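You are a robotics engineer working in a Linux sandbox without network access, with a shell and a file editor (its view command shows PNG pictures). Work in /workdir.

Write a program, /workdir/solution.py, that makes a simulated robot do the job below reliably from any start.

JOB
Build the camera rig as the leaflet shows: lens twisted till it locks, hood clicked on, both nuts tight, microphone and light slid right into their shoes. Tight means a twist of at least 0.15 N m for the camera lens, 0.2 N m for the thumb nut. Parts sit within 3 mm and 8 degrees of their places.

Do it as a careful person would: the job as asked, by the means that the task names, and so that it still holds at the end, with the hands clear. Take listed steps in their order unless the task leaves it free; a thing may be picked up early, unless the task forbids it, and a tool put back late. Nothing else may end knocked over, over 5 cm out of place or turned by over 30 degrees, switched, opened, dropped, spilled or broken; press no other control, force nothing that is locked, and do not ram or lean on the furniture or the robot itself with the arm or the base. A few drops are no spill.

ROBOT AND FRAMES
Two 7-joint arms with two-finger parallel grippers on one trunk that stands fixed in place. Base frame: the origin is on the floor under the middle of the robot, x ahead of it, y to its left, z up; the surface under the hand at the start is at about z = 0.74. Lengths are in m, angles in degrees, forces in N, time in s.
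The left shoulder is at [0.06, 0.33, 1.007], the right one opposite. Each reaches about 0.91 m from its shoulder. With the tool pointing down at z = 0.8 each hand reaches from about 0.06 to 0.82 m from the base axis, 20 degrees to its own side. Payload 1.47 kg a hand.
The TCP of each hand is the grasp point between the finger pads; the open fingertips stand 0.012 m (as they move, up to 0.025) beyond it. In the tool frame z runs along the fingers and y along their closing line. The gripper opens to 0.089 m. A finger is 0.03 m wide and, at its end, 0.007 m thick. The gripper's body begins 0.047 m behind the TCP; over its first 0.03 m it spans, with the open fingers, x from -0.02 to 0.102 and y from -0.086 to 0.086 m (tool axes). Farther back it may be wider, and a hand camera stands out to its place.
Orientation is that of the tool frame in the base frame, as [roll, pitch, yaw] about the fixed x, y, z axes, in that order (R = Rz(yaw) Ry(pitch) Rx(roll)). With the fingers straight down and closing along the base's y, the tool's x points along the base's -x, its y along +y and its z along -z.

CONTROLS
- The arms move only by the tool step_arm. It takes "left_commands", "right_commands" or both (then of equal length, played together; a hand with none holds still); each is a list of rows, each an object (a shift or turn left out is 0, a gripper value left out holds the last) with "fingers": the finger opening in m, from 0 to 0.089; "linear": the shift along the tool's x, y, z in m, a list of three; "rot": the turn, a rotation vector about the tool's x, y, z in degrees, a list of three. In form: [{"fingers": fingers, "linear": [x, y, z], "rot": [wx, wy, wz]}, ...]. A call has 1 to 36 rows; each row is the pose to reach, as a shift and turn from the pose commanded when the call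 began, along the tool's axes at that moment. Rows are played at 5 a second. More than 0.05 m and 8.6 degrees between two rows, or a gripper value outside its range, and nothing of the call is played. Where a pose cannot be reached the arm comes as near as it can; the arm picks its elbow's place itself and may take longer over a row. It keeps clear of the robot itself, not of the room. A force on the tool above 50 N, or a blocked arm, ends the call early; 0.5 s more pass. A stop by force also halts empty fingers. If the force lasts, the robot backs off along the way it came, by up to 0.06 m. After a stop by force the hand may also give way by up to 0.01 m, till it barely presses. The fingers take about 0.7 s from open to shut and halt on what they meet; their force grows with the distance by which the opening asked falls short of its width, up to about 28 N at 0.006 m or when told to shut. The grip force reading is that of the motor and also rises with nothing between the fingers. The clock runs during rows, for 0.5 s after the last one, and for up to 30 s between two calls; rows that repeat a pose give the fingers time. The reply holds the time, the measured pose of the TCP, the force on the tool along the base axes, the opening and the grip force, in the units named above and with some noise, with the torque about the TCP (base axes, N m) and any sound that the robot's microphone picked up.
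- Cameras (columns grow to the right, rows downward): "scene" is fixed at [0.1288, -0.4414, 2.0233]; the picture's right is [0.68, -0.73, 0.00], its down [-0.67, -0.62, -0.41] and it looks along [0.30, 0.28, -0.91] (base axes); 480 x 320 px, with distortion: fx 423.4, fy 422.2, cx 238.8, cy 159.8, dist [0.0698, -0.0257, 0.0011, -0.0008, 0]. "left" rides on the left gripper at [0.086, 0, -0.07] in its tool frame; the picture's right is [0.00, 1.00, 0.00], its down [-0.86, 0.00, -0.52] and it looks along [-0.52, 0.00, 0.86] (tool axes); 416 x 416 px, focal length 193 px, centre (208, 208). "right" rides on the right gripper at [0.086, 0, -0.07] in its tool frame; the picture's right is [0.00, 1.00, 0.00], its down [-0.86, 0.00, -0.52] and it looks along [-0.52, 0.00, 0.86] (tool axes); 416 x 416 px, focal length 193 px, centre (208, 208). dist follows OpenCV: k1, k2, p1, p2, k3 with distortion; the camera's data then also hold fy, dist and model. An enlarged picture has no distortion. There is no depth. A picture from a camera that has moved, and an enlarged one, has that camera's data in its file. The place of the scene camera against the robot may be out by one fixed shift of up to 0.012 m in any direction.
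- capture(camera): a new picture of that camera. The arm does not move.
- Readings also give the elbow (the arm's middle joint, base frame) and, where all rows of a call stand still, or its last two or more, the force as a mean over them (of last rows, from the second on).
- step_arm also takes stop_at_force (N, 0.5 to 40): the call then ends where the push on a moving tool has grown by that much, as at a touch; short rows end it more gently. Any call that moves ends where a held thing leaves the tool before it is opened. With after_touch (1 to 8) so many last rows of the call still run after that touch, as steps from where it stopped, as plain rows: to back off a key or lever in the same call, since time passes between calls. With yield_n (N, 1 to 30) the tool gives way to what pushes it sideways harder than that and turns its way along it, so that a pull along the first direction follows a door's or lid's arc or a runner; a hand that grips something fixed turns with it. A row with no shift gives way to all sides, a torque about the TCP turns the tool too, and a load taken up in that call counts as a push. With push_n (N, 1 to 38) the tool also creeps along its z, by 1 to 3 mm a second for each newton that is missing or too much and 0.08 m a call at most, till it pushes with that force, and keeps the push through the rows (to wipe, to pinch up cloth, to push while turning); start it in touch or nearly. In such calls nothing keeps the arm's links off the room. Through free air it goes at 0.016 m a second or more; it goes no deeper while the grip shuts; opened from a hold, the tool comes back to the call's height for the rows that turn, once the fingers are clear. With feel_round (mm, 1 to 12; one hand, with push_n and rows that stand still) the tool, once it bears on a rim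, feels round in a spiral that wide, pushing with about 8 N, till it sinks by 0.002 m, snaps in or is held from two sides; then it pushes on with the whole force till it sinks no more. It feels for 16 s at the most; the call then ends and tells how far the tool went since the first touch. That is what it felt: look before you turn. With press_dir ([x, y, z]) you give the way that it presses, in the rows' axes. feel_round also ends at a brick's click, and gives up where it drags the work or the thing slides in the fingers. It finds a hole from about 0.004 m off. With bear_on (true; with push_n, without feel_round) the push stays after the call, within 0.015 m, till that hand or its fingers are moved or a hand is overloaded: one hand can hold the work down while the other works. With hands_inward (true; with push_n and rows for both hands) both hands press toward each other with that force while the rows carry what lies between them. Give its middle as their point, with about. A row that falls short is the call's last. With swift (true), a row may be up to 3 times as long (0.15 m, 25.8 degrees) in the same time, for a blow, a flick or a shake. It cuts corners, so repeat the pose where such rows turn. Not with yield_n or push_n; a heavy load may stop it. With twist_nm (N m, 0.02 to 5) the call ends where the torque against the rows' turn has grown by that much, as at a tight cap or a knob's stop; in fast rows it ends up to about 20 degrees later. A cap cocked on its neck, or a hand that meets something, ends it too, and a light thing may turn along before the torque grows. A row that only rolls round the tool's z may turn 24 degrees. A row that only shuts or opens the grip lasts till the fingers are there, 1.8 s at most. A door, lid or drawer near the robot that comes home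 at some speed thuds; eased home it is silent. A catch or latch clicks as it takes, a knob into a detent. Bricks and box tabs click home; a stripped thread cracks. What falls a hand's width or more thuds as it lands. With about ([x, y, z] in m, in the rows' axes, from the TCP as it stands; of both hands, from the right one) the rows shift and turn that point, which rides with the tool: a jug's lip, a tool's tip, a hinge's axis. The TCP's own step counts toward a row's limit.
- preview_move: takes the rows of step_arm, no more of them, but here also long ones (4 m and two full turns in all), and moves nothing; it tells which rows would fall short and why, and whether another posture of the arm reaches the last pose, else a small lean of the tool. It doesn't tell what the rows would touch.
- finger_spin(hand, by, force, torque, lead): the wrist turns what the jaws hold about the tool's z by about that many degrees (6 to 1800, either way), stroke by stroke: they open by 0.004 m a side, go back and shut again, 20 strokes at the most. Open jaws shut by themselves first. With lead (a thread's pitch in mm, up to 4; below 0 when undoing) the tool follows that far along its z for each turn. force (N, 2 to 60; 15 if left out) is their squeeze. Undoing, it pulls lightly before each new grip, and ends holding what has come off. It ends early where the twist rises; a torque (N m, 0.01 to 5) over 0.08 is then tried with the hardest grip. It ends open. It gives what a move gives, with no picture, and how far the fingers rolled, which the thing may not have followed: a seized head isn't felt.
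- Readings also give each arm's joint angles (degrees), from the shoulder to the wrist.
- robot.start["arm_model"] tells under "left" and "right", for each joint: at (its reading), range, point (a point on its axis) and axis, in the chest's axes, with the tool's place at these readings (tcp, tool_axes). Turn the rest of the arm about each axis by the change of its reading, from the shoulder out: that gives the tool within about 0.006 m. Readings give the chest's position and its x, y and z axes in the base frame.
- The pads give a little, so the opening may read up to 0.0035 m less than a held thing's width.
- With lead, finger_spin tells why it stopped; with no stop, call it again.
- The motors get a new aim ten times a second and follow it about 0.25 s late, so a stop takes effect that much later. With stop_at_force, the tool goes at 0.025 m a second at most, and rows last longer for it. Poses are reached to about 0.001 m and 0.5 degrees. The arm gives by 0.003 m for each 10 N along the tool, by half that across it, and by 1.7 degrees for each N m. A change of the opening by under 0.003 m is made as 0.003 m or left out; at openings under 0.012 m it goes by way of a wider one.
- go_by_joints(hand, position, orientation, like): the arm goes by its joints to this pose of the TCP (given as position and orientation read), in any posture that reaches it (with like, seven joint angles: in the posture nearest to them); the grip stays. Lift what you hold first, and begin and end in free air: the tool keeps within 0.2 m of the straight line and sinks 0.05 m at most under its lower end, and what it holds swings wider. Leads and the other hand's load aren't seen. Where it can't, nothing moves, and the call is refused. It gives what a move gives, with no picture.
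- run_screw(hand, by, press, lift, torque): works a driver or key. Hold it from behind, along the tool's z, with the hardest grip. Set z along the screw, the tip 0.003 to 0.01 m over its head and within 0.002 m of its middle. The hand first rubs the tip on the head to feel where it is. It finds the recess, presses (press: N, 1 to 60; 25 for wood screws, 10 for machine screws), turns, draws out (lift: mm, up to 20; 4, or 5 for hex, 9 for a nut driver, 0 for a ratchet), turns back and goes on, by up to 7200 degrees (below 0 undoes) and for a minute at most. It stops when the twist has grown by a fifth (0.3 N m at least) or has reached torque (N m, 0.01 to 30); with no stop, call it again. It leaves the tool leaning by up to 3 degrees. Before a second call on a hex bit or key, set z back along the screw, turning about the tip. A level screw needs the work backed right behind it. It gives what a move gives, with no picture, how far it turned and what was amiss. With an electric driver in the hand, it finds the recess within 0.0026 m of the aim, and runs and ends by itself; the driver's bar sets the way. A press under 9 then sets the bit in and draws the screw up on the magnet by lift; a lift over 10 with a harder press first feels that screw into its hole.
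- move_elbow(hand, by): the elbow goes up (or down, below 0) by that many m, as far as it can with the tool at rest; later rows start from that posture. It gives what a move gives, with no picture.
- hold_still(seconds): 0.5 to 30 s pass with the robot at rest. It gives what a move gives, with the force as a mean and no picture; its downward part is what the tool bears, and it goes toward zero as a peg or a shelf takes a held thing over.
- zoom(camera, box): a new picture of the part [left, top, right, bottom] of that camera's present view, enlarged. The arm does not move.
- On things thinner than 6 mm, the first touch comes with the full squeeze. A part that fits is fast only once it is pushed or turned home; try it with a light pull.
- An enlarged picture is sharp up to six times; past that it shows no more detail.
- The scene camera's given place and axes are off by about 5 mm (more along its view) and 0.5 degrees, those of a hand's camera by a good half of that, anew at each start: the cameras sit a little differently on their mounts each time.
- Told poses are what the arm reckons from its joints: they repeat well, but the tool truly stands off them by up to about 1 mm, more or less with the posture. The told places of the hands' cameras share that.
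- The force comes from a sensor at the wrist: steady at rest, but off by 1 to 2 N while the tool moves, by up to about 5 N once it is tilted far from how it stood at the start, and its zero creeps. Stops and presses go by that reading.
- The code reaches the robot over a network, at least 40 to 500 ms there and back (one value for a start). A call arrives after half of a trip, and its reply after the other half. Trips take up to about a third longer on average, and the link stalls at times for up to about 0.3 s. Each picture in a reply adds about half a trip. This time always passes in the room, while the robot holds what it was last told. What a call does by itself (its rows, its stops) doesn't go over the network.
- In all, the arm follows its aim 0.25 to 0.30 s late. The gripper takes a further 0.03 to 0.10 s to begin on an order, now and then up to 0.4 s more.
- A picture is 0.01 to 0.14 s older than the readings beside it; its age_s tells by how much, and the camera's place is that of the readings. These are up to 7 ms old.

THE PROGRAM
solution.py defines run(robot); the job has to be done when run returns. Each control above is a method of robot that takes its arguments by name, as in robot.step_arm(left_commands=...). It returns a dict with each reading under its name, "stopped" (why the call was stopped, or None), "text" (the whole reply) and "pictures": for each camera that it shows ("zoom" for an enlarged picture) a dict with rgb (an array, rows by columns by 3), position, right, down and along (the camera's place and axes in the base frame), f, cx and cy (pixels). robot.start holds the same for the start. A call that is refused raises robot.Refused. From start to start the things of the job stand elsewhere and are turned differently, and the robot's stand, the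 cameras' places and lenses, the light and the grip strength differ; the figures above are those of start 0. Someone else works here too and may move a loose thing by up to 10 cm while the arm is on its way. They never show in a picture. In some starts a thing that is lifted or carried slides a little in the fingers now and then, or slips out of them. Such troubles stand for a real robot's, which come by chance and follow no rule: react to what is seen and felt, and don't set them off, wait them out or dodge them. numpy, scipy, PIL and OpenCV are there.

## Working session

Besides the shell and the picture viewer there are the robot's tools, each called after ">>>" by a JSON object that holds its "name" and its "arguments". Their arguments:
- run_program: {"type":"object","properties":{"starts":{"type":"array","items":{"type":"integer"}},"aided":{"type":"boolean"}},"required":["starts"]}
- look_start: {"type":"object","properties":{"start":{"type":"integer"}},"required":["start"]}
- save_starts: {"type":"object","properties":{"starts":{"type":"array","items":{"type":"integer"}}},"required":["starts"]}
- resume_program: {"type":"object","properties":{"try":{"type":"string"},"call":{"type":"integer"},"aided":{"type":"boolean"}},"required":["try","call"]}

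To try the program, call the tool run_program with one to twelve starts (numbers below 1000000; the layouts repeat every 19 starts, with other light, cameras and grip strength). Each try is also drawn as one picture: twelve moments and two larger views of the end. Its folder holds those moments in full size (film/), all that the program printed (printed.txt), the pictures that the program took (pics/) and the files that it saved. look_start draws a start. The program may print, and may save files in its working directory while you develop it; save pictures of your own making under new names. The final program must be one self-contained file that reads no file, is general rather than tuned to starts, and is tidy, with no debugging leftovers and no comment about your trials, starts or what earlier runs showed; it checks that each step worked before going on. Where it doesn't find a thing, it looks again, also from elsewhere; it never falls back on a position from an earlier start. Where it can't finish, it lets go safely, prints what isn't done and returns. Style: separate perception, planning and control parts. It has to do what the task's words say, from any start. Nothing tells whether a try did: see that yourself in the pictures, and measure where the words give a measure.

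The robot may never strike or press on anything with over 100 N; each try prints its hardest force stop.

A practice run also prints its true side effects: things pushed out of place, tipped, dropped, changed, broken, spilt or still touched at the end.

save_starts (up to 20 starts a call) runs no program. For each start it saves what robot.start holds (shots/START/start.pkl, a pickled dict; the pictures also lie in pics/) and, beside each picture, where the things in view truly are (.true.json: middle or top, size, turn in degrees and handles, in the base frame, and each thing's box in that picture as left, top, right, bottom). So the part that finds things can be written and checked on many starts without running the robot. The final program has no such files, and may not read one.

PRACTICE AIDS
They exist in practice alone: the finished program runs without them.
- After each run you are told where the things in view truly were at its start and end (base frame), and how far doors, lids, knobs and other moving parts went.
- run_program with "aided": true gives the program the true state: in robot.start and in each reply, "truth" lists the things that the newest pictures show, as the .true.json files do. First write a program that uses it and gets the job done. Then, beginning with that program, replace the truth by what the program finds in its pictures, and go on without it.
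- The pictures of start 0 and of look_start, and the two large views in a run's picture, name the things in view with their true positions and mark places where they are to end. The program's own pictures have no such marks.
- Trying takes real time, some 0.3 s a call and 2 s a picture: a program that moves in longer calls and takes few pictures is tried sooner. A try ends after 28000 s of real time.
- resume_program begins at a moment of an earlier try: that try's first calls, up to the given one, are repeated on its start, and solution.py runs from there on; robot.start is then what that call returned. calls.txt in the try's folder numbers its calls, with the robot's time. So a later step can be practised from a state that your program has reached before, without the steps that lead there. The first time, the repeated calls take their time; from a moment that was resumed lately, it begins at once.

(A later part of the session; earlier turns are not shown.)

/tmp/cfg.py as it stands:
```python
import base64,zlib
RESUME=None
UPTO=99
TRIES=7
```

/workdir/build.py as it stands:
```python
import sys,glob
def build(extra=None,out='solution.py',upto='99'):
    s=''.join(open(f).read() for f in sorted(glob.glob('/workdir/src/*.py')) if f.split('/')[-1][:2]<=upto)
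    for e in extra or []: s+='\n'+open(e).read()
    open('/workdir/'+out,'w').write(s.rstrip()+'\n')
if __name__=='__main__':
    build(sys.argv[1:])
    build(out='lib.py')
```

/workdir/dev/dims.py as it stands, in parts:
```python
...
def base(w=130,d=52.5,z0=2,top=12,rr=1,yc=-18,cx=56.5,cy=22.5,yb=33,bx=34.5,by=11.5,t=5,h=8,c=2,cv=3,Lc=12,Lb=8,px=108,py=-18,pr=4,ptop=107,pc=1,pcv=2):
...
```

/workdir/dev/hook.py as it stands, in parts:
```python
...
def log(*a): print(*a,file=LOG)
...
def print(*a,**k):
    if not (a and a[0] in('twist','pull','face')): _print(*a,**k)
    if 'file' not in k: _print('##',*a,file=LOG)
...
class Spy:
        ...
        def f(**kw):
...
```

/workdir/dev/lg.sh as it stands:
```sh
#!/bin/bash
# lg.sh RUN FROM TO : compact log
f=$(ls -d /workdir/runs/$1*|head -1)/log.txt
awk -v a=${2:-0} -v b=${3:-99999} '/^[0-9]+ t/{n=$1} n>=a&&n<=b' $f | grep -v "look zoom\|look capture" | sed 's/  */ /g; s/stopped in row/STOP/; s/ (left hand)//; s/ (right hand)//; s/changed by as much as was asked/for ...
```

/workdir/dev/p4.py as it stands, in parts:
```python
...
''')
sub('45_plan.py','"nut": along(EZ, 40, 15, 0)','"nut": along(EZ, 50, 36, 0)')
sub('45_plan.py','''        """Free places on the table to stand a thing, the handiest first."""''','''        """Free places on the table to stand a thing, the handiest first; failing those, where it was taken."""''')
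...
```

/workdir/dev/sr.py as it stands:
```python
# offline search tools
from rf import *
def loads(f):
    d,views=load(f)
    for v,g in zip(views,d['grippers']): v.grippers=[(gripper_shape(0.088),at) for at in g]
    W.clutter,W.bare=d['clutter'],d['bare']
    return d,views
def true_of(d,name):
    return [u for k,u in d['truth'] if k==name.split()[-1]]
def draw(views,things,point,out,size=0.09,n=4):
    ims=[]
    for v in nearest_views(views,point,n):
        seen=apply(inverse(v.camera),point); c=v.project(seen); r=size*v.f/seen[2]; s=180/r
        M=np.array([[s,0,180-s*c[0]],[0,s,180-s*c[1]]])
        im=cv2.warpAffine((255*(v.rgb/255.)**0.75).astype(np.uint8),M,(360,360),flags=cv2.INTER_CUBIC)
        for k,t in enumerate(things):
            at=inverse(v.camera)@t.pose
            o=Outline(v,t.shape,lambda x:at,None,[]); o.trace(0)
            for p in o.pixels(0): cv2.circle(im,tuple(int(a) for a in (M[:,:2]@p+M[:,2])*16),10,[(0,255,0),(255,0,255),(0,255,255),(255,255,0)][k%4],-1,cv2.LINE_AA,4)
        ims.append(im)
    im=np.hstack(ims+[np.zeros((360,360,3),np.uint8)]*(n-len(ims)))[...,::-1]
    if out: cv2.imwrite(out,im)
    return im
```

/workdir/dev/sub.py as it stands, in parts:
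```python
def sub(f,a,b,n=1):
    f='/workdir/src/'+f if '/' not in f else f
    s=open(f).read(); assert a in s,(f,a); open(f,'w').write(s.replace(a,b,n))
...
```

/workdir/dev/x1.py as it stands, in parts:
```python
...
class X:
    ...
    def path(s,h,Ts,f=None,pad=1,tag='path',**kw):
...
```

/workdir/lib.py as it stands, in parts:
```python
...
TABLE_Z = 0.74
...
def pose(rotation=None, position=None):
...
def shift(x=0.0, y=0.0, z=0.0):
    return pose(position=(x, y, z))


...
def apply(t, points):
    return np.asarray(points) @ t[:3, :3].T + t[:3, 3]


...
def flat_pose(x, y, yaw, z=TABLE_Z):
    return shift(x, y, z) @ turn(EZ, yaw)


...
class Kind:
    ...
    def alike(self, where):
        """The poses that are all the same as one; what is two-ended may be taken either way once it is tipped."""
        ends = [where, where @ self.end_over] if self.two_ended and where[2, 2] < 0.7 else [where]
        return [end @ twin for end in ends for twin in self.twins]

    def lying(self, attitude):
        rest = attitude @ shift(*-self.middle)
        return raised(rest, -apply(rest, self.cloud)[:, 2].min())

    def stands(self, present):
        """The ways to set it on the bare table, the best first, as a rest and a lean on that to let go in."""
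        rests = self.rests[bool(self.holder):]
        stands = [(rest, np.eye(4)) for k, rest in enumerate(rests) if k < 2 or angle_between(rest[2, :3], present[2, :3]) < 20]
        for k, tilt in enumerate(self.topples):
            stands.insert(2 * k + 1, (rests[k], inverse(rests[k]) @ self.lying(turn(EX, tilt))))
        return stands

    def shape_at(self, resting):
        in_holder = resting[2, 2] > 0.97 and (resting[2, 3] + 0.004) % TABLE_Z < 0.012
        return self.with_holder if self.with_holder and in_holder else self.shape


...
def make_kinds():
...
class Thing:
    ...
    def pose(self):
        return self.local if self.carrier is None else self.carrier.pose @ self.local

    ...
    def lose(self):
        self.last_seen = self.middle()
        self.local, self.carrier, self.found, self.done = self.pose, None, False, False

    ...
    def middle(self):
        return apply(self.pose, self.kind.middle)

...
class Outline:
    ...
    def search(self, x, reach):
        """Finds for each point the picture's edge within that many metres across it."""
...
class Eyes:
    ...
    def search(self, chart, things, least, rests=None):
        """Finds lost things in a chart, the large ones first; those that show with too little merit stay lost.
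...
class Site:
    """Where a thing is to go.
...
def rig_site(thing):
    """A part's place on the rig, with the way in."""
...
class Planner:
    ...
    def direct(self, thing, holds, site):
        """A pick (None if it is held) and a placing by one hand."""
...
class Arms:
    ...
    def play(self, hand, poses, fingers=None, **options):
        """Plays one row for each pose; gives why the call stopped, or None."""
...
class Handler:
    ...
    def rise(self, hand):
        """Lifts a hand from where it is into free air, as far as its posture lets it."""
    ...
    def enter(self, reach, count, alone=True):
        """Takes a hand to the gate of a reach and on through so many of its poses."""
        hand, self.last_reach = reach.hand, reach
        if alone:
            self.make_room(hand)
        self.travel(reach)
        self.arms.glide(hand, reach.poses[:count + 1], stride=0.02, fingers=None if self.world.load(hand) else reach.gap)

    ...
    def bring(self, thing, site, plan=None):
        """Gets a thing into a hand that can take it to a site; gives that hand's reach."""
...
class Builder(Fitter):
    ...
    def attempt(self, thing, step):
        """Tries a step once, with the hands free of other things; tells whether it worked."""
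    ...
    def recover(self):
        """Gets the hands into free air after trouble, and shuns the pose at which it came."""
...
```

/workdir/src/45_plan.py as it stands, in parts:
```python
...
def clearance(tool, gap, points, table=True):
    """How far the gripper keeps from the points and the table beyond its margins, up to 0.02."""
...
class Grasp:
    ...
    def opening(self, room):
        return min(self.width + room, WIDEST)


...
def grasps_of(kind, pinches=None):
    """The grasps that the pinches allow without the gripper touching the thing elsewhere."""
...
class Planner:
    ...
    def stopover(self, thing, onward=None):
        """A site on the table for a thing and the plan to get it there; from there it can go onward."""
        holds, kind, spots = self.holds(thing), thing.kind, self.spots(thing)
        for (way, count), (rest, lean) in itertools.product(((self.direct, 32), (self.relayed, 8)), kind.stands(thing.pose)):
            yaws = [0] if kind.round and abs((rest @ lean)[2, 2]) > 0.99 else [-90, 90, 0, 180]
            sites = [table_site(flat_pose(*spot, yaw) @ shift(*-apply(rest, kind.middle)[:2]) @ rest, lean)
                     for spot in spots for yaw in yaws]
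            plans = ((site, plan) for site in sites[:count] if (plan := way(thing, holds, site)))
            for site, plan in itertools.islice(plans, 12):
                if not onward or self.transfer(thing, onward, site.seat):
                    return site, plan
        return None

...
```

```bash
cd /workdir/dev && python3 - <<'E'
from sub import *
sub('45_plan.py','''        """A site on the table for a thing and the plan to get it there; from there it can go onward."""
        holds, kind, spots = self.holds(thing), thing.kind, self.spots(thing)
        for (way, count), (rest, lean) in itertools.product(((self.direct, 32), (self.relayed, 8)), kind.stands(thing.pose)):
''','''        """A site on the table for a thing and the plan to get it there; from there it can go onward.

        With no onward site and no proper way to stand it, it is let go on the table in the attitude that it has.
        """
        holds, kind, spots = self.holds(thing), thing.kind, self.spots(thing)
        choices = list(itertools.product(((self.direct, 32), (self.relayed, 8)), kind.stands(thing.pose)))
        as_it_is = (self.direct, 32), (kind.lying(pose(thing.pose[:3, :3])), np.eye(4))
        for (way, count), (rest, lean) in choices + ([] if onward else [as_it_is]):
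''')
E
cd .. && python3 build.py && cd dev && cat > /tmp/cmp.py <<'E'
import sys; sys.path.insert(0,'/workdir/dev')
from ds import *
for n,k in make_kinds().items():
    out=[]
    for rest in k.rests:
        w=flat_pose(0.5,0,0)@rest; a=b=0; pts=apply(w,k.shape_at(w).cloud)
        for g in grasps_of(k):
            for t in np.array(k.alike(w))@g.tool:
                if t[2,2]<-0.05 and max(clearance(t,g.opening(r),pts) for r in (0.018,0.01))>=0:
                    a+=1; b+=clearance(t,g.width,pts[:0])>-0.0025
        out.append('%d/%d'%(b,a))
    print(n,len(grasps_of(k)),*out)
E
python3 /tmp/cmp.py & (time python3 fd.py 4 047_start60  046_start48); wait; cat ../src/32_fit.py
```

```text
base 6 6/6
battery 240 120/120 60/84 64/64
camera 130 11/11 30/30 34/34 10/10 44/44 46/46
lens 52 204/204 34/34 192/192
hood 78 252/264 84/84 96/144
grip 52 240/240 44/44
bar 524 392/392 12/16 12/12
nut 52 72/72 24/24 72/72
microphone 122 30/30 2/2 2/2 18/18
light 158 60/60 26/32 26/32 3/3 3/3 46/46
filter 392 112/112 48/96
047_start60 S22 D16 S18 D24
046_start48 S21 D22 S16 D1
8 8


class Freedom:
    """How a thing may lie off its known pose: shifts in mm and turns in degrees, along and about some axes.

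    plane names the two shifts and the turn in which it may also have gone far.
    """

    def __init__(self, thing, axes, shifts, turns, plane=None):
        self.thing, self.axes, self.plane = thing, axes, plane
        self.spread = np.concatenate([np.multiply(shifts, MM), np.radians(turns)])

    @classmethod
    def resting(cls, thing, play=3.0):
        if thing.propped():
            return cls.propped(thing, play)
        axes = pose(position=thing.middle() * (1, 1, 0) + TABLE_Z * EZ)
        spin = 0 if thing.kind.round and abs(thing.pose[2, 2]) > 0.99 else np.degrees(play * MM / thing.kind.radius)
        lean = 2.0 if thing.name == "filter" or thing.pose[2, 2] < 0.9 else 0.15
        return cls(thing, axes, (play, play, 0.5), (lean, lean, spin), [0, 1, 5])

    @classmethod
    def propped(cls, thing, play):
        return cls(thing, pose(position=thing.middle()), [play] * 3, [play] * 3, [0, 1, 5])

    @classmethod
    def seated(cls, thing, play=0.0):
        return cls(thing, thing.pose, [play] * 3, (play, play, 0 if thing.kind.round else play),
                   [0, np.abs(thing.entry).argmax(), 5])

    @classmethod
    def held(cls, thing, play=1.5):
        axes = thing.carrier.pose @ shift(z=0.01)
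        return cls(thing, axes, (play, 0.5, play), (0.4 * play, 1.6 * play, 0.4 * play), [0, 2, 4])

    @classmethod
    def askew(cls, thing, play):
        return cls(thing, thing.carrier.pose, [play / 2] * 3, [play] * 3, [0, 2, 5])

    def moves(self, span, degrees):
        """A grid of moves in the plane, up to a span in mm and an angle; also each one's grid indices."""
        count = int(min(np.radians(degrees) * self.thing.kind.radius / (2 * MM), 10)) if self.spread[self.plane[2]] else 0
        grid = np.mgrid[-(span // 2):span // 2 + 1, -(span // 2):span // 2 + 1, -count:count + 1].reshape(3, -1).T
        vectors = np.zeros((len(grid), 6))
        vectors[:, self.plane] = grid * (2 * MM, 2 * MM, np.radians(degrees) / max(count, 1))
        moves = np.tile(np.eye(4), (len(grid), 1, 1))
        moves[:, :3, :3], moves[:, :3, 3] = Rotation.from_rotvec(vectors[:, 3:]).as_matrix(), vectors[:, :3]
        return self.axes @ moves @ inverse(self.axes), grid


def outline_of(view, thing, covers, placing, unknowns=None):
    others = view.grippers + [(t.shape, t.pose) for t in covers if t is not thing]
    return Outline(view, thing.shape, placing, unknowns, [(shape, inverse(view.camera) @ at) for shape, at in others])


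def likely_moves(views, things, covers, moves, grid, count):
    """Of a grid of moves, the few that lay the things' outlines best on the views' edges."""
    scores = np.zeros(len(moves))
    for view, thing in itertools.product(views, things):
        outline = outline_of(view, thing, covers, lambda _: inverse(view.camera) @ thing.pose)
        outline.trace(None)
        if len(outline.points):
            stride = len(outline.points) // 150 + 1
            seen = inverse(view.camera) @ moves @ thing.pose
            pixels = view.project(outline.points[::stride] @ seen[:, :3, :3].transpose(0, 2, 1) + seen[:, None, :3, 3])
            scores += stride * view.edge_strength(pixels, outline.normals[::stride], np.median(outline.scale) * MM).sum(1)
    chosen = []
    for _ in range(count):
        chosen.append(moves[scores.argmax()])
        scores[np.abs(grid - grid[scores.argmax()]).max(1) < 2] = -np.inf
    return np.array(chosen)


def support(hits, expected=0):
    """The share of an outline's points that lie on edges."""
    return hits.sum() / max(len(hits), expected, 25)


def likeness(views, thing, covers):
    """How well the views show a thing's paints where they should be, from 0 to 1."""
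    shape, matches = thing.shape, []
    inside = shape.cloud + 2 * MM * unit(thing.kind.middle - shape.cloud)
    for view in views:
        eye, points = view.camera[:3, 3], apply(thing.pose, inside)
        crossings = shape.crossings(inside, apply(inverse(thing.pose), eye))
        points += crossings.max(1, keepdims=True) * (eye - points)
        pixels = view.project(apply(inverse(view.camera), points))
        shown = view.holds(pixels) & crossings.any(1)
        for other, at in view.grippers + [(t.shape, t.pose) for t in covers if t is not thing]:
            shown &= ~other.hides(apply(inverse(at), points), apply(inverse(at), eye), MM)
        paints = np.array([LAYERS.index(p) for p in shape.paints])[crossings.argmax(1)]
        matches.append(view.paints[(paints[shown], *pixels[shown, ::-1].round().astype(int).T)])
    return support(np.concatenate(matches))


def fit_things(views, freedoms, reaches, covers=(), calibrate=(), align=False):
    """Moves the things till their edges lie on those of the views; a thing takes along what is fitted to it.

    Each view but the first may be off by its arm's own error, which align corrects for good. The cameras
    of the hands named under calibrate are fitted, too. Gives how well each point of an outline lies on an
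    edge, for each thing and (under None) for all of them.
    """
    spreads = {f.thing: f.spread for f in freedoms}
    spreads.update({view: view.doubt * np.repeat((MM, 0.002), 3) for view in views[1:]})
    spreads.update({hand: [2.5 * MM] * 3 + [0.006] * 3 for hand in calibrate})
    spreads = {key: spread for key, spread in spreads.items() if np.any(spread)}
    slots = {key: slice(6 * k, 6 * k + 6) for k, key in enumerate(spreads)}
    axes = {f.thing: (f.axes, inverse(f.axes)) for f in freedoms if f.thing in slots}

    def wobble(key, x):
        return small_motion(x[slots[key]]) if key in slots else np.eye(4)

    def motion(thing, x):
        own = axes[thing][0] @ wobble(thing, x) @ axes[thing][1] if thing in axes else np.eye(4)
        return motion(thing.carrier, x) @ own if thing.fitted else own

    def outline(view, thing):
        camera, at, keys = view.camera, thing.pose, [view, view.hand, thing]
        while keys[-1].fitted:
            keys.append(keys[-1].carrier)
        return outline_of(view, thing, covers,
                          lambda x: inverse(camera @ wobble(view.hand, x) @ wobble(view, x)) @ motion(thing, x) @ at,
                          np.concatenate([np.r_[slots[key]] for key in keys if key in slots]))

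    outlines = {f.thing: [outline(view, f.thing) for view in views] for f in freedoms}
    outlines[None] = sum(outlines.values(), [])
    x = fit_edges(outlines[None], np.concatenate(list(spreads.values())), reaches)
    poses = {thing: motion(thing, x) @ thing.pose for thing in axes}
    for thing in sorted(poses, key=Thing.depth):
        thing.put(poses[thing], thing.carrier)
    for hand in calibrate:
        hand.flaw = hand.flaw @ wobble(hand, x)
    for view in views[1:] if align else ():
        view.error, view.doubt = view.error @ wobble(view, x), 0.05
    return {thing: np.concatenate([o.hits for o in group]) for thing, group in outlines.items()}
real	0m36.156s
user	0m35.613s
sys	0m0.524s
```

```bash
cd /workdir && cat > dev/x8.py <<'E'
# lab: the filter falls near its block, again and again
def extra(b):
    W=b.world; f=W.things['filter']; home=f.middle(); DICE=np.random.default_rng()
    site=Site(W.base.pose@W.things['bar'].seat@W.things['light'].seat@f.seat,rig_site(f).way,True)
    out=[]
    for trial in range(6):
        for k in range(7):
            if b.attempt(f,lambda t:b.bring(t,site)): break
        else:
            print('FAILED',trial); break
        out.append(k); log('GOT',trial,k)
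        if trial==5: break
        hand=f.carrier
        b.rise(hand)
        for _ in range(20):
            where=flat_pose(*(home[:2]+DICE.normal(0,0.016,2)),DICE.uniform(0,360),TABLE_Z+DICE.uniform(0.03,0.09))
            s=Site(where,[shift(z=0.03),np.eye(4)]); pl=b.planner.direct(f,b.planner.holds(f),s)
            if pl: break
        else: print('no drop site'); break
        b.enter(pl[2],2)
        log('DROP',f.middle()*1000)
        b.arms.play(hand,[hand.aim]*2,hand.gap+0.014); f.lose(); b.last_reach=None; b.recover()
    print('tries',out)
E
cat dev/mk.py; python3 dev/mk.py upto=0 x=x8.py
```

```text
import sys,glob,pickle
sys.path.insert(0,'/workdir')
from build import build
a=dict(x.split('=') for x in sys.argv[1:])
res=None
if 'from' in a:
    r,k=a['from'].split(':'); d=glob.glob(f'/workdir/runs/{r}*')[0]; st=pickle.load(open(f'{d}/state{int(k):02d}.pkl','rb'))
    for p in st['start']['pictures'].values(): p['rgb']=[0]*len(p['rgb'])
    st['bare']=st['bare'].astype('float32'); st['clutter']=st['clutter'].astype('float32')
    res=pickle.dumps(st); print('resume',d.split('/')[-1],'call',st['n'])
open('/tmp/cfg.py','w').write(f"import base64,zlib\nRESUME={'zlib.decompress(base64.b64decode(%r))'%__import__('base64').b64encode(__import__('zlib').compress(res)) if res else None}\nUPTO={a.get('upto',99)}\nTRIES={a.get('tries',6)}\n")
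build(['/tmp/cfg.py','/workdir/dev/hook.py']+(['/workdir/dev/'+a['x']] if 'x' in a else [])); build(out='lib.py')
```

>>> {"name": "run_program", "arguments": {"starts": [60,64,42,48], "aided": true}}

```text
start 60: the program ran to its end; ended at 271 s after 132 calls; force stops 0; side effects: rig filter is still touched; picture: runs/049_start60/film.png
truly, at the start (base frame, m): rig base middle [0.633, -0.102, 0.793], turned -89.0 degrees; video camera middle [0.433, -0.026, 0.765], turned -86.0 degrees; battery pack middle [0.358, -0.105, 0.765], turned 98.0 degrees; top bar middle [0.746, -0.085, 0.762], turned -92.0 degrees; wooden grip middle [0.52, -0.055, 0.777], turned -128.0 degrees; wooden grip middle [0.518, -0.166, 0.777], turned -87.0 degrees; shotgun microphone middle [0.42, 0.099, 0.758], turned -31.0 degrees; video light middle [0.533, -0.321, 0.77], turned -65.0 degrees; amber filter middle [0.667, -0.344, 0.774], turned -114.0 degrees; camera lens middle [0.439, -0.146, 0.764], turned -6.0 degrees; lens hood middle [0.418, -0.27, 0.751], turned 27.0 degrees; thumb nut middle [0.56, 0.088, 0.747], turned -96.0 degrees; thumb nut middle [0.505, 0.146, 0.747], turned 156.0 degrees; large sail middle [0.455, -0.458, 0.784], turned -90.0 degrees; large sail middle [0.455, -0.513, 0.784], turned -90.0 degrees; long mast middle [0.62, -0.465, 0.813], turned -90.0 degrees
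truly, at the end (base frame, m): rig base middle [0.633, -0.102, 0.793], turned -89.0 degrees; video camera middle [0.433, -0.026, 0.765], turned -86.0 degrees; battery pack middle [0.358, -0.105, 0.765], turned 98.0 degrees; top bar middle [0.746, -0.085, 0.762], turned -92.0 degrees; wooden grip middle [0.52, -0.055, 0.777], turned -128.0 degrees; wooden grip middle [0.518, -0.166, 0.777], turned -87.0 degrees; shotgun microphone middle [0.42, 0.099, 0.758], turned -31.0 degrees; video light middle [0.533, -0.321, 0.77], turned -65.0 degrees; amber filter middle [0.473, -0.001, 0.98], turned -28.0 degrees; camera lens middle [0.439, -0.146, 0.764], turned -6.0 degrees; lens hood middle [0.418, -0.27, 0.751], turned 27.0 degrees; thumb nut middle [0.56, 0.088, 0.747], turned -96.0 degrees; thumb nut middle [0.505, 0.146, 0.747], turned 156.0 degrees; bar rest middle [0.746, -0.085, 0.747], turned -92.0 degrees; filter block middle [0.667, -0.344, 0.749], turned -114.0 degrees; long mast middle [0.62, -0.465, 0.813], turned -90.0 degrees
filter: it slipped
filter: the filter lies otherwise than planned
filter: the fingers did not close on the filter as expected
filter: the filter lies otherwise than planned
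no drop site
tries [0, 4]
real 219 cpu 59

start 64: the program ran to its end; ended at 601 s after 387 calls; force stops 0; side effects: none; picture: runs/049_start64/film.png
truly, at the start (base frame, m): rig base middle [0.638, -0.124, 0.793], turned -90.0 degrees; video camera middle [0.404, -0.023, 0.765], turned -117.0 degrees; battery pack middle [0.523, -0.116, 0.765], turned 146.0 degrees; top bar middle [0.745, -0.01, 0.762], turned -92.0 degrees; wooden grip middle [0.4, 0.144, 0.777], turned -146.0 degrees; wooden grip middle [0.574, 0.108, 0.777], turned 152.0 degrees; shotgun microphone middle [0.397, 0.086, 0.758], turned 97.0 degrees; video light middle [0.479, -0.316, 0.77], turned -80.0 degrees; amber filter middle [0.559, -0.316, 0.774], turned -58.0 degrees; camera lens middle [0.437, -0.139, 0.764], turned 157.0 degrees; lens hood middle [0.39, -0.346, 0.751], turned 59.0 degrees; thumb nut middle [0.518, 0.05, 0.747], turned 87.0 degrees; thumb nut middle [0.499, 0.152, 0.747], turned -71.0 degrees; filter block middle [0.558, -0.317, 0.749], turned -58.0 degrees; large sail middle [0.455, -0.458, 0.784], turned -90.0 degrees; large sail middle [0.455, -0.513, 0.784], turned -90.0 degrees
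truly, at the end (base frame, m): rig base middle [0.638, -0.124, 0.793], turned -90.0 degrees; video camera middle [0.404, -0.023, 0.765], turned -117.0 degrees; battery pack middle [0.523, -0.116, 0.765], turned 146.0 degrees; top bar middle [0.745, -0.01, 0.762], turned -92.0 degrees; wooden grip middle [0.4, 0.144, 0.777], turned -146.0 degrees; wooden grip middle [0.574, 0.108, 0.777], turned 152.0 degrees; shotgun microphone middle [0.397, 0.086, 0.758], turned 97.0 degrees; video light middle [0.479, -0.316, 0.77], turned -80.0 degrees; amber filter middle [0.521, -0.519, 0.771], turned 3.0 degrees; camera lens middle [0.437, -0.139, 0.764], turned 157.0 degrees; lens hood middle [0.39, -0.346, 0.751], turned 59.0 degrees; thumb nut middle [0.518, 0.05, 0.747], turned 87.0 degrees; thumb nut middle [0.499, 0.152, 0.747], turned -71.0 degrees; large sail middle [0.455, -0.458, 0.784], turned -90.0 degrees; large sail middle [0.455, -0.513, 0.784], turned -93.0 degrees; large sail middle [0.455, -0.568, 0.784], turned -90.0 degrees
filter: the filter was not found
filter: the filter was not found
filter: the filter was not found
filter: the filter was not found
filter: the filter was not found
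filter: the filter was not found
filter: the filter was not found
FAILED 1
tries [0]
real 516 cpu 230

start 42: the program ran to its end; ended at 293 s after 133 calls; force stops 0; side effects: rig filter is still touched; picture: runs/049_start42/film.png
truly, at the start (base frame, m): rig base middle [0.619, -0.126, 0.793], turned -87.0 degrees; video camera middle [0.429, -0.019, 0.765], turned -95.0 degrees; battery pack middle [0.749, -0.334, 0.765], turned -171.0 degrees; top bar middle [0.746, -0.141, 0.762], turned -86.0 degrees; wooden grip middle [0.735, 0.022, 0.777], turned 18.0 degrees; wooden grip middle [0.61, 0.093, 0.777], turned 129.0 degrees; shotgun microphone middle [0.394, 0.1, 0.758], turned 55.0 degrees; video light middle [0.503, -0.356, 0.77], turned 155.0 degrees; amber filter middle [0.616, -0.333, 0.774], turned -88.0 degrees; camera lens middle [0.478, -0.134, 0.764], turned -102.0 degrees; lens hood middle [0.407, -0.236, 0.751], turned -88.0 degrees; thumb nut middle [0.508, 0.059, 0.747], turned -25.0 degrees; thumb nut middle [0.525, 0.109, 0.747], turned -175.0 degrees; large sail middle [0.455, -0.458, 0.784], turned -90.0 degrees; filter block middle [0.615, -0.333, 0.749], turned -88.0 degrees; large sail middle [0.455, -0.513, 0.784], turned -90.0 degrees
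truly, at the end (base frame, m): rig base middle [0.619, -0.126, 0.793], turned -87.0 degrees; video camera middle [0.429, -0.019, 0.765], turned -95.0 degrees; battery pack middle [0.749, -0.334, 0.765], turned -171.0 degrees; top bar middle [0.746, -0.141, 0.762], turned -86.0 degrees; wooden grip middle [0.735, 0.022, 0.777], turned 18.0 degrees; wooden grip middle [0.61, 0.093, 0.777], turned 129.0 degrees; shotgun microphone middle [0.394, 0.1, 0.758], turned 55.0 degrees; video light middle [0.502, -0.359, 0.77], turned 143.0 degrees; amber filter middle [0.47, -0.003, 0.981], turned 151.0 degrees; camera lens middle [0.478, -0.134, 0.764], turned -102.0 degrees; lens hood middle [0.407, -0.236, 0.751], turned -88.0 degrees; thumb nut middle [0.508, 0.059, 0.747], turned -25.0 degrees; thumb nut middle [0.525, 0.109, 0.747], turned -175.0 degrees; bar rest middle [0.746, -0.141, 0.747], turned -86.0 degrees; filter block middle [0.615, -0.333, 0.749], turned -88.0 degrees; large sail middle [0.455, -0.458, 0.784], turned -90.0 degrees
review lost ['light']
no drop site
tries [0, 0]
real 226 cpu 61

start 48: the program ran to its end; ended at 964 s after 519 calls; force stops 0; side effects: none; picture: runs/049_start48/film.png
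truly, at the start (base frame, m): rig base middle [0.618, -0.06, 0.793], turned -90.0 degrees; video camera middle [0.407, 0.026, 0.765], turned -69.0 degrees; battery pack middle [0.709, -0.299, 0.765], turned -64.0 degrees; top bar middle [0.745, -0.036, 0.762], turned -82.0 degrees; wooden grip middle [0.599, 0.132, 0.777], turned 130.0 degrees; wooden grip middle [0.725, 0.174, 0.777], turned 81.0 degrees; shotgun microphone middle [0.43, 0.186, 0.758], turned 5.0 degrees; video light middle [0.526, -0.237, 0.77], turned -84.0 degrees; amber filter middle [0.631, -0.31, 0.774], turned -76.0 degrees; camera lens middle [0.47, -0.142, 0.764], turned -113.0 degrees; lens hood middle [0.396, -0.236, 0.751], turned 74.0 degrees; thumb nut middle [0.497, 0.037, 0.747], turned -13.0 degrees; thumb nut middle [0.498, 0.112, 0.747], turned -119.0 degrees; large sail middle [0.455, -0.408, 0.784], turned -90.0 degrees; large sail middle [0.455, -0.463, 0.784], turned -90.0 degrees; long mast middle [0.62, -0.415, 0.813], turned -90.0 degrees
truly, at the end (base frame, m): rig base middle [0.618, -0.06, 0.793], turned -90.0 degrees; video camera middle [0.407, 0.026, 0.765], turned -69.0 degrees; battery pack middle [0.71, -0.298, 0.765], turned -65.0 degrees; top bar middle [0.745, -0.036, 0.762], turned -82.0 degrees; wooden grip middle [0.599, 0.132, 0.777], turned 130.0 degrees; wooden grip middle [0.725, 0.174, 0.777], turned 81.0 degrees; shotgun microphone middle [0.43, 0.186, 0.758], turned 5.0 degrees; video light middle [0.526, -0.237, 0.77], turned -84.0 degrees; amber filter middle [0.719, -0.205, 0.771], turned -124.0 degrees; camera lens middle [0.47, -0.142, 0.764], turned -113.0 degrees; lens hood middle [0.396, -0.236, 0.751], turned 74.0 degrees; thumb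 nut middle [0.497, 0.037, 0.747], turned -13.0 degrees; thumb nut middle [0.498, 0.112, 0.747], turned -119.0 degrees; large sail middle [0.455, -0.408, 0.784], turned -90.0 degrees; large sail middle [0.455, -0.463, 0.784], turned -90.0 degrees; large sail middle [0.455, -0.518, 0.784], turned -90.0 degrees
filter: it slipped
filter: the filter was not found
filter: the filter was not found
filter: the filter was not found
filter: the filter was not found
filter: the filter was not found
filter: the filter was not found
filter: the filter was not found
FAILED 3
tries [0, 1, 0]
real 758 cpu 315
```

```bash
cd /workdir && for r in 48 64 60; do echo == $r; W=170 dev/lg.sh 049_start$r | grep -v "scan>\|review\|swing" | awk '/STATE/{p=1} p' | grep -E "DROP|GOT|##|truly|find|plan|locate filter|grip>" | awk '!s[$0]++' | head -34; done
```

```text
== 48
 plan filter [('right', 'tilt 1', 'tcp', array([ 0. , 0. , 70.97]), 'gap 21'), ('right', 'tilt 0', 'tcp', array([ 0. , 0. , 70.97]), 'gap 12')] False
 locate filter moved 1.0 mm 1.6 deg [0.98] err[ 0.2 -0.1 -0.3] 
 locate filter moved 0.3 mm 0.6 deg [0.97] err[ 0.1 -0.3 -0.3] 
55 t107 take_hold>grip>set_fingers r [ 632.2 -310.2 815.5] F[ 0.3 -0.02 0.08] g3.2 
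GOT 0 0
DROP [ 628.94 -322.81 820.74]
 truly filter [([0.675, -0.326, 0.752], -157.0, 93), ([0.675, -0.326, 0.752], -157.0, 93)]
 find filter 0.20 (array([ 703.94, -313.49, 741.72]), -65, np.float64(0.0))
 find filter 0.60 (array([ 664.1 , -297.95, 750.66]), -157, np.float64(-0.0))
 find filter 0.00 (array([ 516.13, -236.89, 760.78]), -84, np.float64(1.0))
 plan filter None None
 locate filter moved 1.3 mm 0.4 deg [0.99, 0.37] err[-0.4 0.4 0.5] 
 locate filter moved 0.7 mm 1.0 deg [1.0, 0.3] err[-0.6 0.6 -0.1] 
82 t168 take_hold>grip>set_fingers r [ 655.2 -326.9 785.5] F[ 0.49 -0.23 1.19] g0.0 STOP 1: the held thing left the tool 
## filter: it slipped
 locate filter moved 8.9 mm 1.3 deg [0.98, 0.43] err[ 0.4 -0.5 -1.1] 
 locate filter moved 0.3 mm 0.1 deg [0.97, 0.38] err[ 0.4 -0.3 -1.2] 
92 t196 take_hold>grip>set_fingers r [ 649.7 -317.9 782.7] F[ 0.33 -0.17 0.12] g44.5 
 locate filter moved 0.6 mm 0.8 deg [0.99, 0.35] err[ 0.1 -0.5 -0.9] 
 plan filter [('left', 'tilt 0', 'tcp', array([ 0. , -18.48, 21. ]), 'gap 80'), ('right', 'tilt 0', 'tcp', array([ 0. , 0. , 70.97]), 'gap 12')] True
 locate filter moved 1.8 mm 1.8 deg [0.96, 0.34] err[-0.5 0.3 -0.8] 
 locate filter moved 0.4 mm 0.2 deg [0.99, 0.36] err[-0.4 0.1 -1.1] 
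110 t236 take_hold>grip>set_fingers l [513.2 205.7 761.1] F[-0.29 -0.48 3.66] g61.9 
121 t257 hand_over>grip>set_fingers r [471.7 -24. 889.1] F[ 0.05 0.17 -0.04] g3.6 
GOT 1 1
DROP [ 617.22 -324.35 828.13]
 truly filter [([0.68, -0.341, 0.751], -159.0, 92), ([0.68, -0.341, 0.751], -159.0, 92)]
 find filter 0.45 (array([ 670.96, -312.14, 744.23]), 21, np.float64(-0.1))
 find filter 0.64 (array([ 670.12, -313.19, 749.28]), -159, np.float64(-0.0))
 find filter 0.00 (array([ 515.48, -234.25, 765.74]), -84, np.float64(1.0))
 locate filter moved 1.6 mm 0.4 deg [0.98, 0.36] err[ 0.1 -0.8 -1.1] 
 locate filter moved 0.4 mm 0.4 deg [0.97, 0.38] err[-0.1 -0.6 -1. ] 
151 t325 take_hold>grip>set_fingers r [ 657.8 -343. 781.4] F[ 0.45 -0.06 0.04] g43.9 
 locate filter moved 0.7 mm 0.4 deg [0.97, 0.35] err[ 0.2 0.5 -0.9] 
== 64
 plan filter [('right', 'tilt 2', 'tcp', array([ 0. , 0. , 70.97]), 'gap 21'), ('right', 'tilt 0', 'tcp', array([ 0. , 0. , 70.97]), 'gap 12')] False
 locate filter moved 0.6 mm 0.3 deg [0.98] err[-0.6 -0.1 -0.3] 
 locate filter moved 0.2 mm 0.2 deg [0.98] err[-0.7 0. -0.1] 
55 t102 take_hold>grip>set_fingers r [ 559.8 -314.9 814.8] F[-0.11 -0.03 0.44] g3.2 
GOT 0 0
DROP [ 556.77 -356.74 849.26]
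 truly filter [([0.521, -0.519, 0.771], 3.0, 90), ([0.521, -0.519, 0.771], 3.0, 90)]
 find filter 0.18 (array([ 559.21, -314.3 , 744.27]), 122, np.float64(1.0))
 find filter 0.01 (array([ 472.08, -450.64, 793.4 ]), 152, np.float64(1.0))
 find filter 0.00 None
 find filter 0.16 (array([ 562.55, -319.32, 744.13]), 122, np.float64(1.0))
 find filter 0.11 (array([ 564.87, -311.5 , 745.09]), 124, np.float64(1.0))
 find filter 0.16 (array([ 559.3 , -314.34, 744.3 ]), 122, np.float64(1.0))
 find filter 0.01 (array([ 472.68, -451.75, 794.65]), 152, np.float64(1.0))
## filter: the filter was not found
 find filter 0.12 (array([ 560.58, -313.9 , 743.92]), 122, np.float64(1.0))
 find filter 0.01 (array([ 477.27, -456.81, 786.73]), 161, np.float64(1.0))
 find filter 0.16 (array([ 560.74, -318.49, 744.15]), 122, np.float64(1.0))
 find filter 0.12 (array([ 563.62, -315.57, 745.07]), 122, np.float64(1.0))
 find filter 0.17 (array([ 559.2 , -314.57, 744.31]), 122, np.float64(1.0))
 find filter 0.01 (array([ 471.29, -452.14, 794.86]), 151, np.float64(1.0))
 find filter 0.16 (array([ 559.53, -314.18, 744.29]), 122, np.float64(1.0))
 find filter 0.01 (array([ 478.76, -455.69, 790.07]), 159, np.float64(1.0))
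 find filter 0.17 (array([ 561.44, -318.42, 744.13]), 122, np.float64(1.0))
 find filter 0.11 (array([ 563.44, -314.82, 745.32]), 122, np.float64(1.0))
 find filter 0.18 (array([ 559.67, -314.6 , 744.34]), 122, np.float64(1.0))
 find filter 0.01 (array([ 473.13, -451.7 , 794.73]), 151, np.float64(1.0))
 find filter 0.17 (array([ 559.3 , -314.63, 744.19]), 122, np.float64(1.0))
 find filter 0.01 (array([ 473.49, -451.55, 799.25]), 152, np.float64(1.0))
 find filter 0.15 (array([ 561.35, -318.85, 744.17]), 122, np.float64(1.0))
 find filter 0.03 (array([ 577.06, -343.26, 766.26]), 28, np.float64(0.0))
 find filter 0.00 (array([ 472.36, -319.18, 777.78]), -82, np.float64(1.0))
 find filter 0.16 (array([ 559.49, -314.43, 744.29]), 122, np.float64(1.0))
 find filter 0.01 (array([ 472.2 , -452.48, 793.77]), 152, np.float64(1.0))
== 60
 plan filter [('right', 'tilt 2', 'tcp', array([ 0. , 0. , 70.97]), 'gap 21'), ('right', 'tilt 0', 'tcp', array([ 0. , 0. , 70.97]), 'gap 12')] False
 locate filter moved 0.4 mm 1.1 deg [0.7] err[ 1.2 0.4 -0.1] 
 locate filter moved 0.5 mm 1.1 deg [0.79] err[ 1.4 0.1 -0.1] 
55 t105 take_hold>grip>set_fingers r [ 669.3 -343.8 814.7] F[0.14 0.03 0.01] g3.2 
GOT 0 0
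DROP [ 639.09 -327.78 847.56]
 truly filter [([0.659, -0.255, 0.749], 93.0, 91), ([0.659, -0.255, 0.749], 93.0, 91)]
 find filter 0.20 (array([ 661.73, -283.94, 740.54]), -177, np.float64(0.0))
 find filter 0.62 (array([ 690.03, -251.82, 749.42]), 94, np.float64(-0.0))
 find filter 0.00 None
 plan filter None None
 locate filter moved 1.1 mm 0.6 deg [0.96, 0.32] err[1.3 1.1 1. ] 
 locate filter moved 0.7 mm 0.4 deg [0.99, 0.39] err[1.2 1.2 0.4] 
82 t163 take_hold>grip>set_fingers r [ 660.6 -259.3 772.8] F[-0.22 -0.29 1.39] g0.0 STOP 1: the held thing left the tool 
## filter: it slipped
 locate filter moved 30.6 mm 2.1 deg [0.97, 0.38] err[0.6 0.4 0.9] 
## filter: the filter lies otherwise than planned
 plan filter [('right', 'tilt 20', 'tcp', array([ 0. , -23.76, 62.37]), 'gap 33'), ('right', 'tilt 75', 'tcp', array([ 0. , -23.76, 62.37]), 'gap 32')] False
 locate filter moved 1.3 mm 1.4 deg [1.0, 0.32] err[0.8 0.7 2. ] 
 locate filter moved 0.6 mm 1.1 deg [0.96, 0.31] err[0.8 0.6 1.5] 
98 t205 take_hold>grip>set_fingers r [ 658.2 -262.8 774.2] F[ 0.02 0.28 -0.1 ] g0.0 
99 t206 take_hold>grip>set_fingers r [ 658.2 -262.8 774.2] F[ 0.05 0.29 -0.14] g38.7 
100 t208 grip>back_off>glide r [ 643.3 -276.3 830.5] F[ 0.3 0.1 -0.4] g38.7 
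## filter: the fingers did not close on the filter as expected
 plan filter [('right', 'tilt 20', 'tcp', array([ 0. , -23.76, 62.37]), 'gap 41'), ('right', 'tilt 75', 'tcp', array([ 0. , -23.76, 62.37]), 'gap 32')] False
 locate filter moved 9.3 mm 16.9 deg [0.93, 0.33] err[0.3 0.6 0.9] 
 plan filter [('right', 'tilt 1', 'tcp', array([ 0. , -18.48, 10. ]), 'gap 80'), ('left', 'tilt 30', 'tcp', array([-8.98, 0. , 68.56]), 'gap 12')] True
 locate filter moved 1.8 mm 2.4 deg [0.77, 0.32] err[1.6 1.1 0.8] 
 locate filter moved 0.2 mm 0.2 deg [0.75, 0.38] err[1.5 1.3 0.6] 
116 t243 take_hold>grip>set_fingers r [ 713.2 -260.8 761.8] F[0.04 0.11 0.01] g62.1 
128 t265 hand_over>grip>set_fingers l [494.5 24.1 886.9] F[-0.87 0.68 0.63] g3.5 
GOT 1 4
## no drop site
## tries [0, 4]
```

```bash
cd /workdir && W=170 dev/lg.sh 049_start48 | grep -E "DROP|GOT|##|truly|find" | awk '!s[$0]++' | sed -n 14,26p; ls runs/049_start48/fit | grep search | head -8; ls runs/049_start64/fit | grep search | head -4; cd dev; python3 - <<'E'
from sr import *
import glob
ims=[]
for run,k in (('48',-3),('64',-3)):
    f=sorted(glob.glob(f'/workdir/runs/049_start{run}/fit/*search.pkl'))[k]
    d,views=loads(f); u=true_of(d,'filter')[-1]; print(f,u)
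    ims.append(draw(views,[],np.array(u['centre']),None,0.08))
cv2.imwrite('/workdir/pics/m.png',np.vstack(ims))
E
```

```text
GOT 0 0
DROP [ 628.94 -322.81 820.74]
66 t127 find>scan>set_fingers r [ 451.4 -213.3 1000.3] F[ 0.25 -0.04 -0.06] g87.7 
 truly filter [([0.675, -0.326, 0.752], -157.0, 93), ([0.675, -0.326, 0.752], -157.0, 93)]
 find filter 0.20 (array([ 703.94, -313.49, 741.72]), -65, np.float64(0.0))
 find filter 0.60 (array([ 664.1 , -297.95, 750.66]), -157, np.float64(-0.0))
 find filter 0.00 (array([ 516.13, -236.89, 760.78]), -84, np.float64(1.0))
## filter: it slipped
GOT 1 1
DROP [ 617.22 -324.35 828.13]
135 t286 find>scan>set_fingers r [ 440.5 -214.9 1000. ] F[ 0.39 -0.11 -0.17] g88.0 
 truly filter [([0.68, -0.341, 0.751], -159.0, 92), ([0.68, -0.341, 0.751], -159.0, 92)]
 find filter 0.45 (array([ 670.96, -312.14, 744.23]), 21, np.float64(-0.1))
075_search.pkl
144_search.pkl
204_search.pkl
231_search.pkl
241_search.pkl
251_search.pkl
277_search.pkl
287_search.pkl
075_search.pkl
101_search.pkl
111_search.pkl
121_search.pkl
/workdir/runs/049_start48/fit/481_search.pkl {'name': 'amber filter', 'centre': [0.719, -0.205, 0.771], 'size': [0.062, 0.003, 0.06], 'yaw': -124.0, 'tilt': 140, 'foot_top_z': [0.728, 0.814]}
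/workdir/runs/049_start64/fit/351_search.pkl {'name': 'amber filter', 'centre': [0.521, -0.519, 0.771], 'size': [0.062, 0.003, 0.06], 'yaw': 3.0, 'tilt': 90, 'foot_top_z': [0.74, 0.802]}
```

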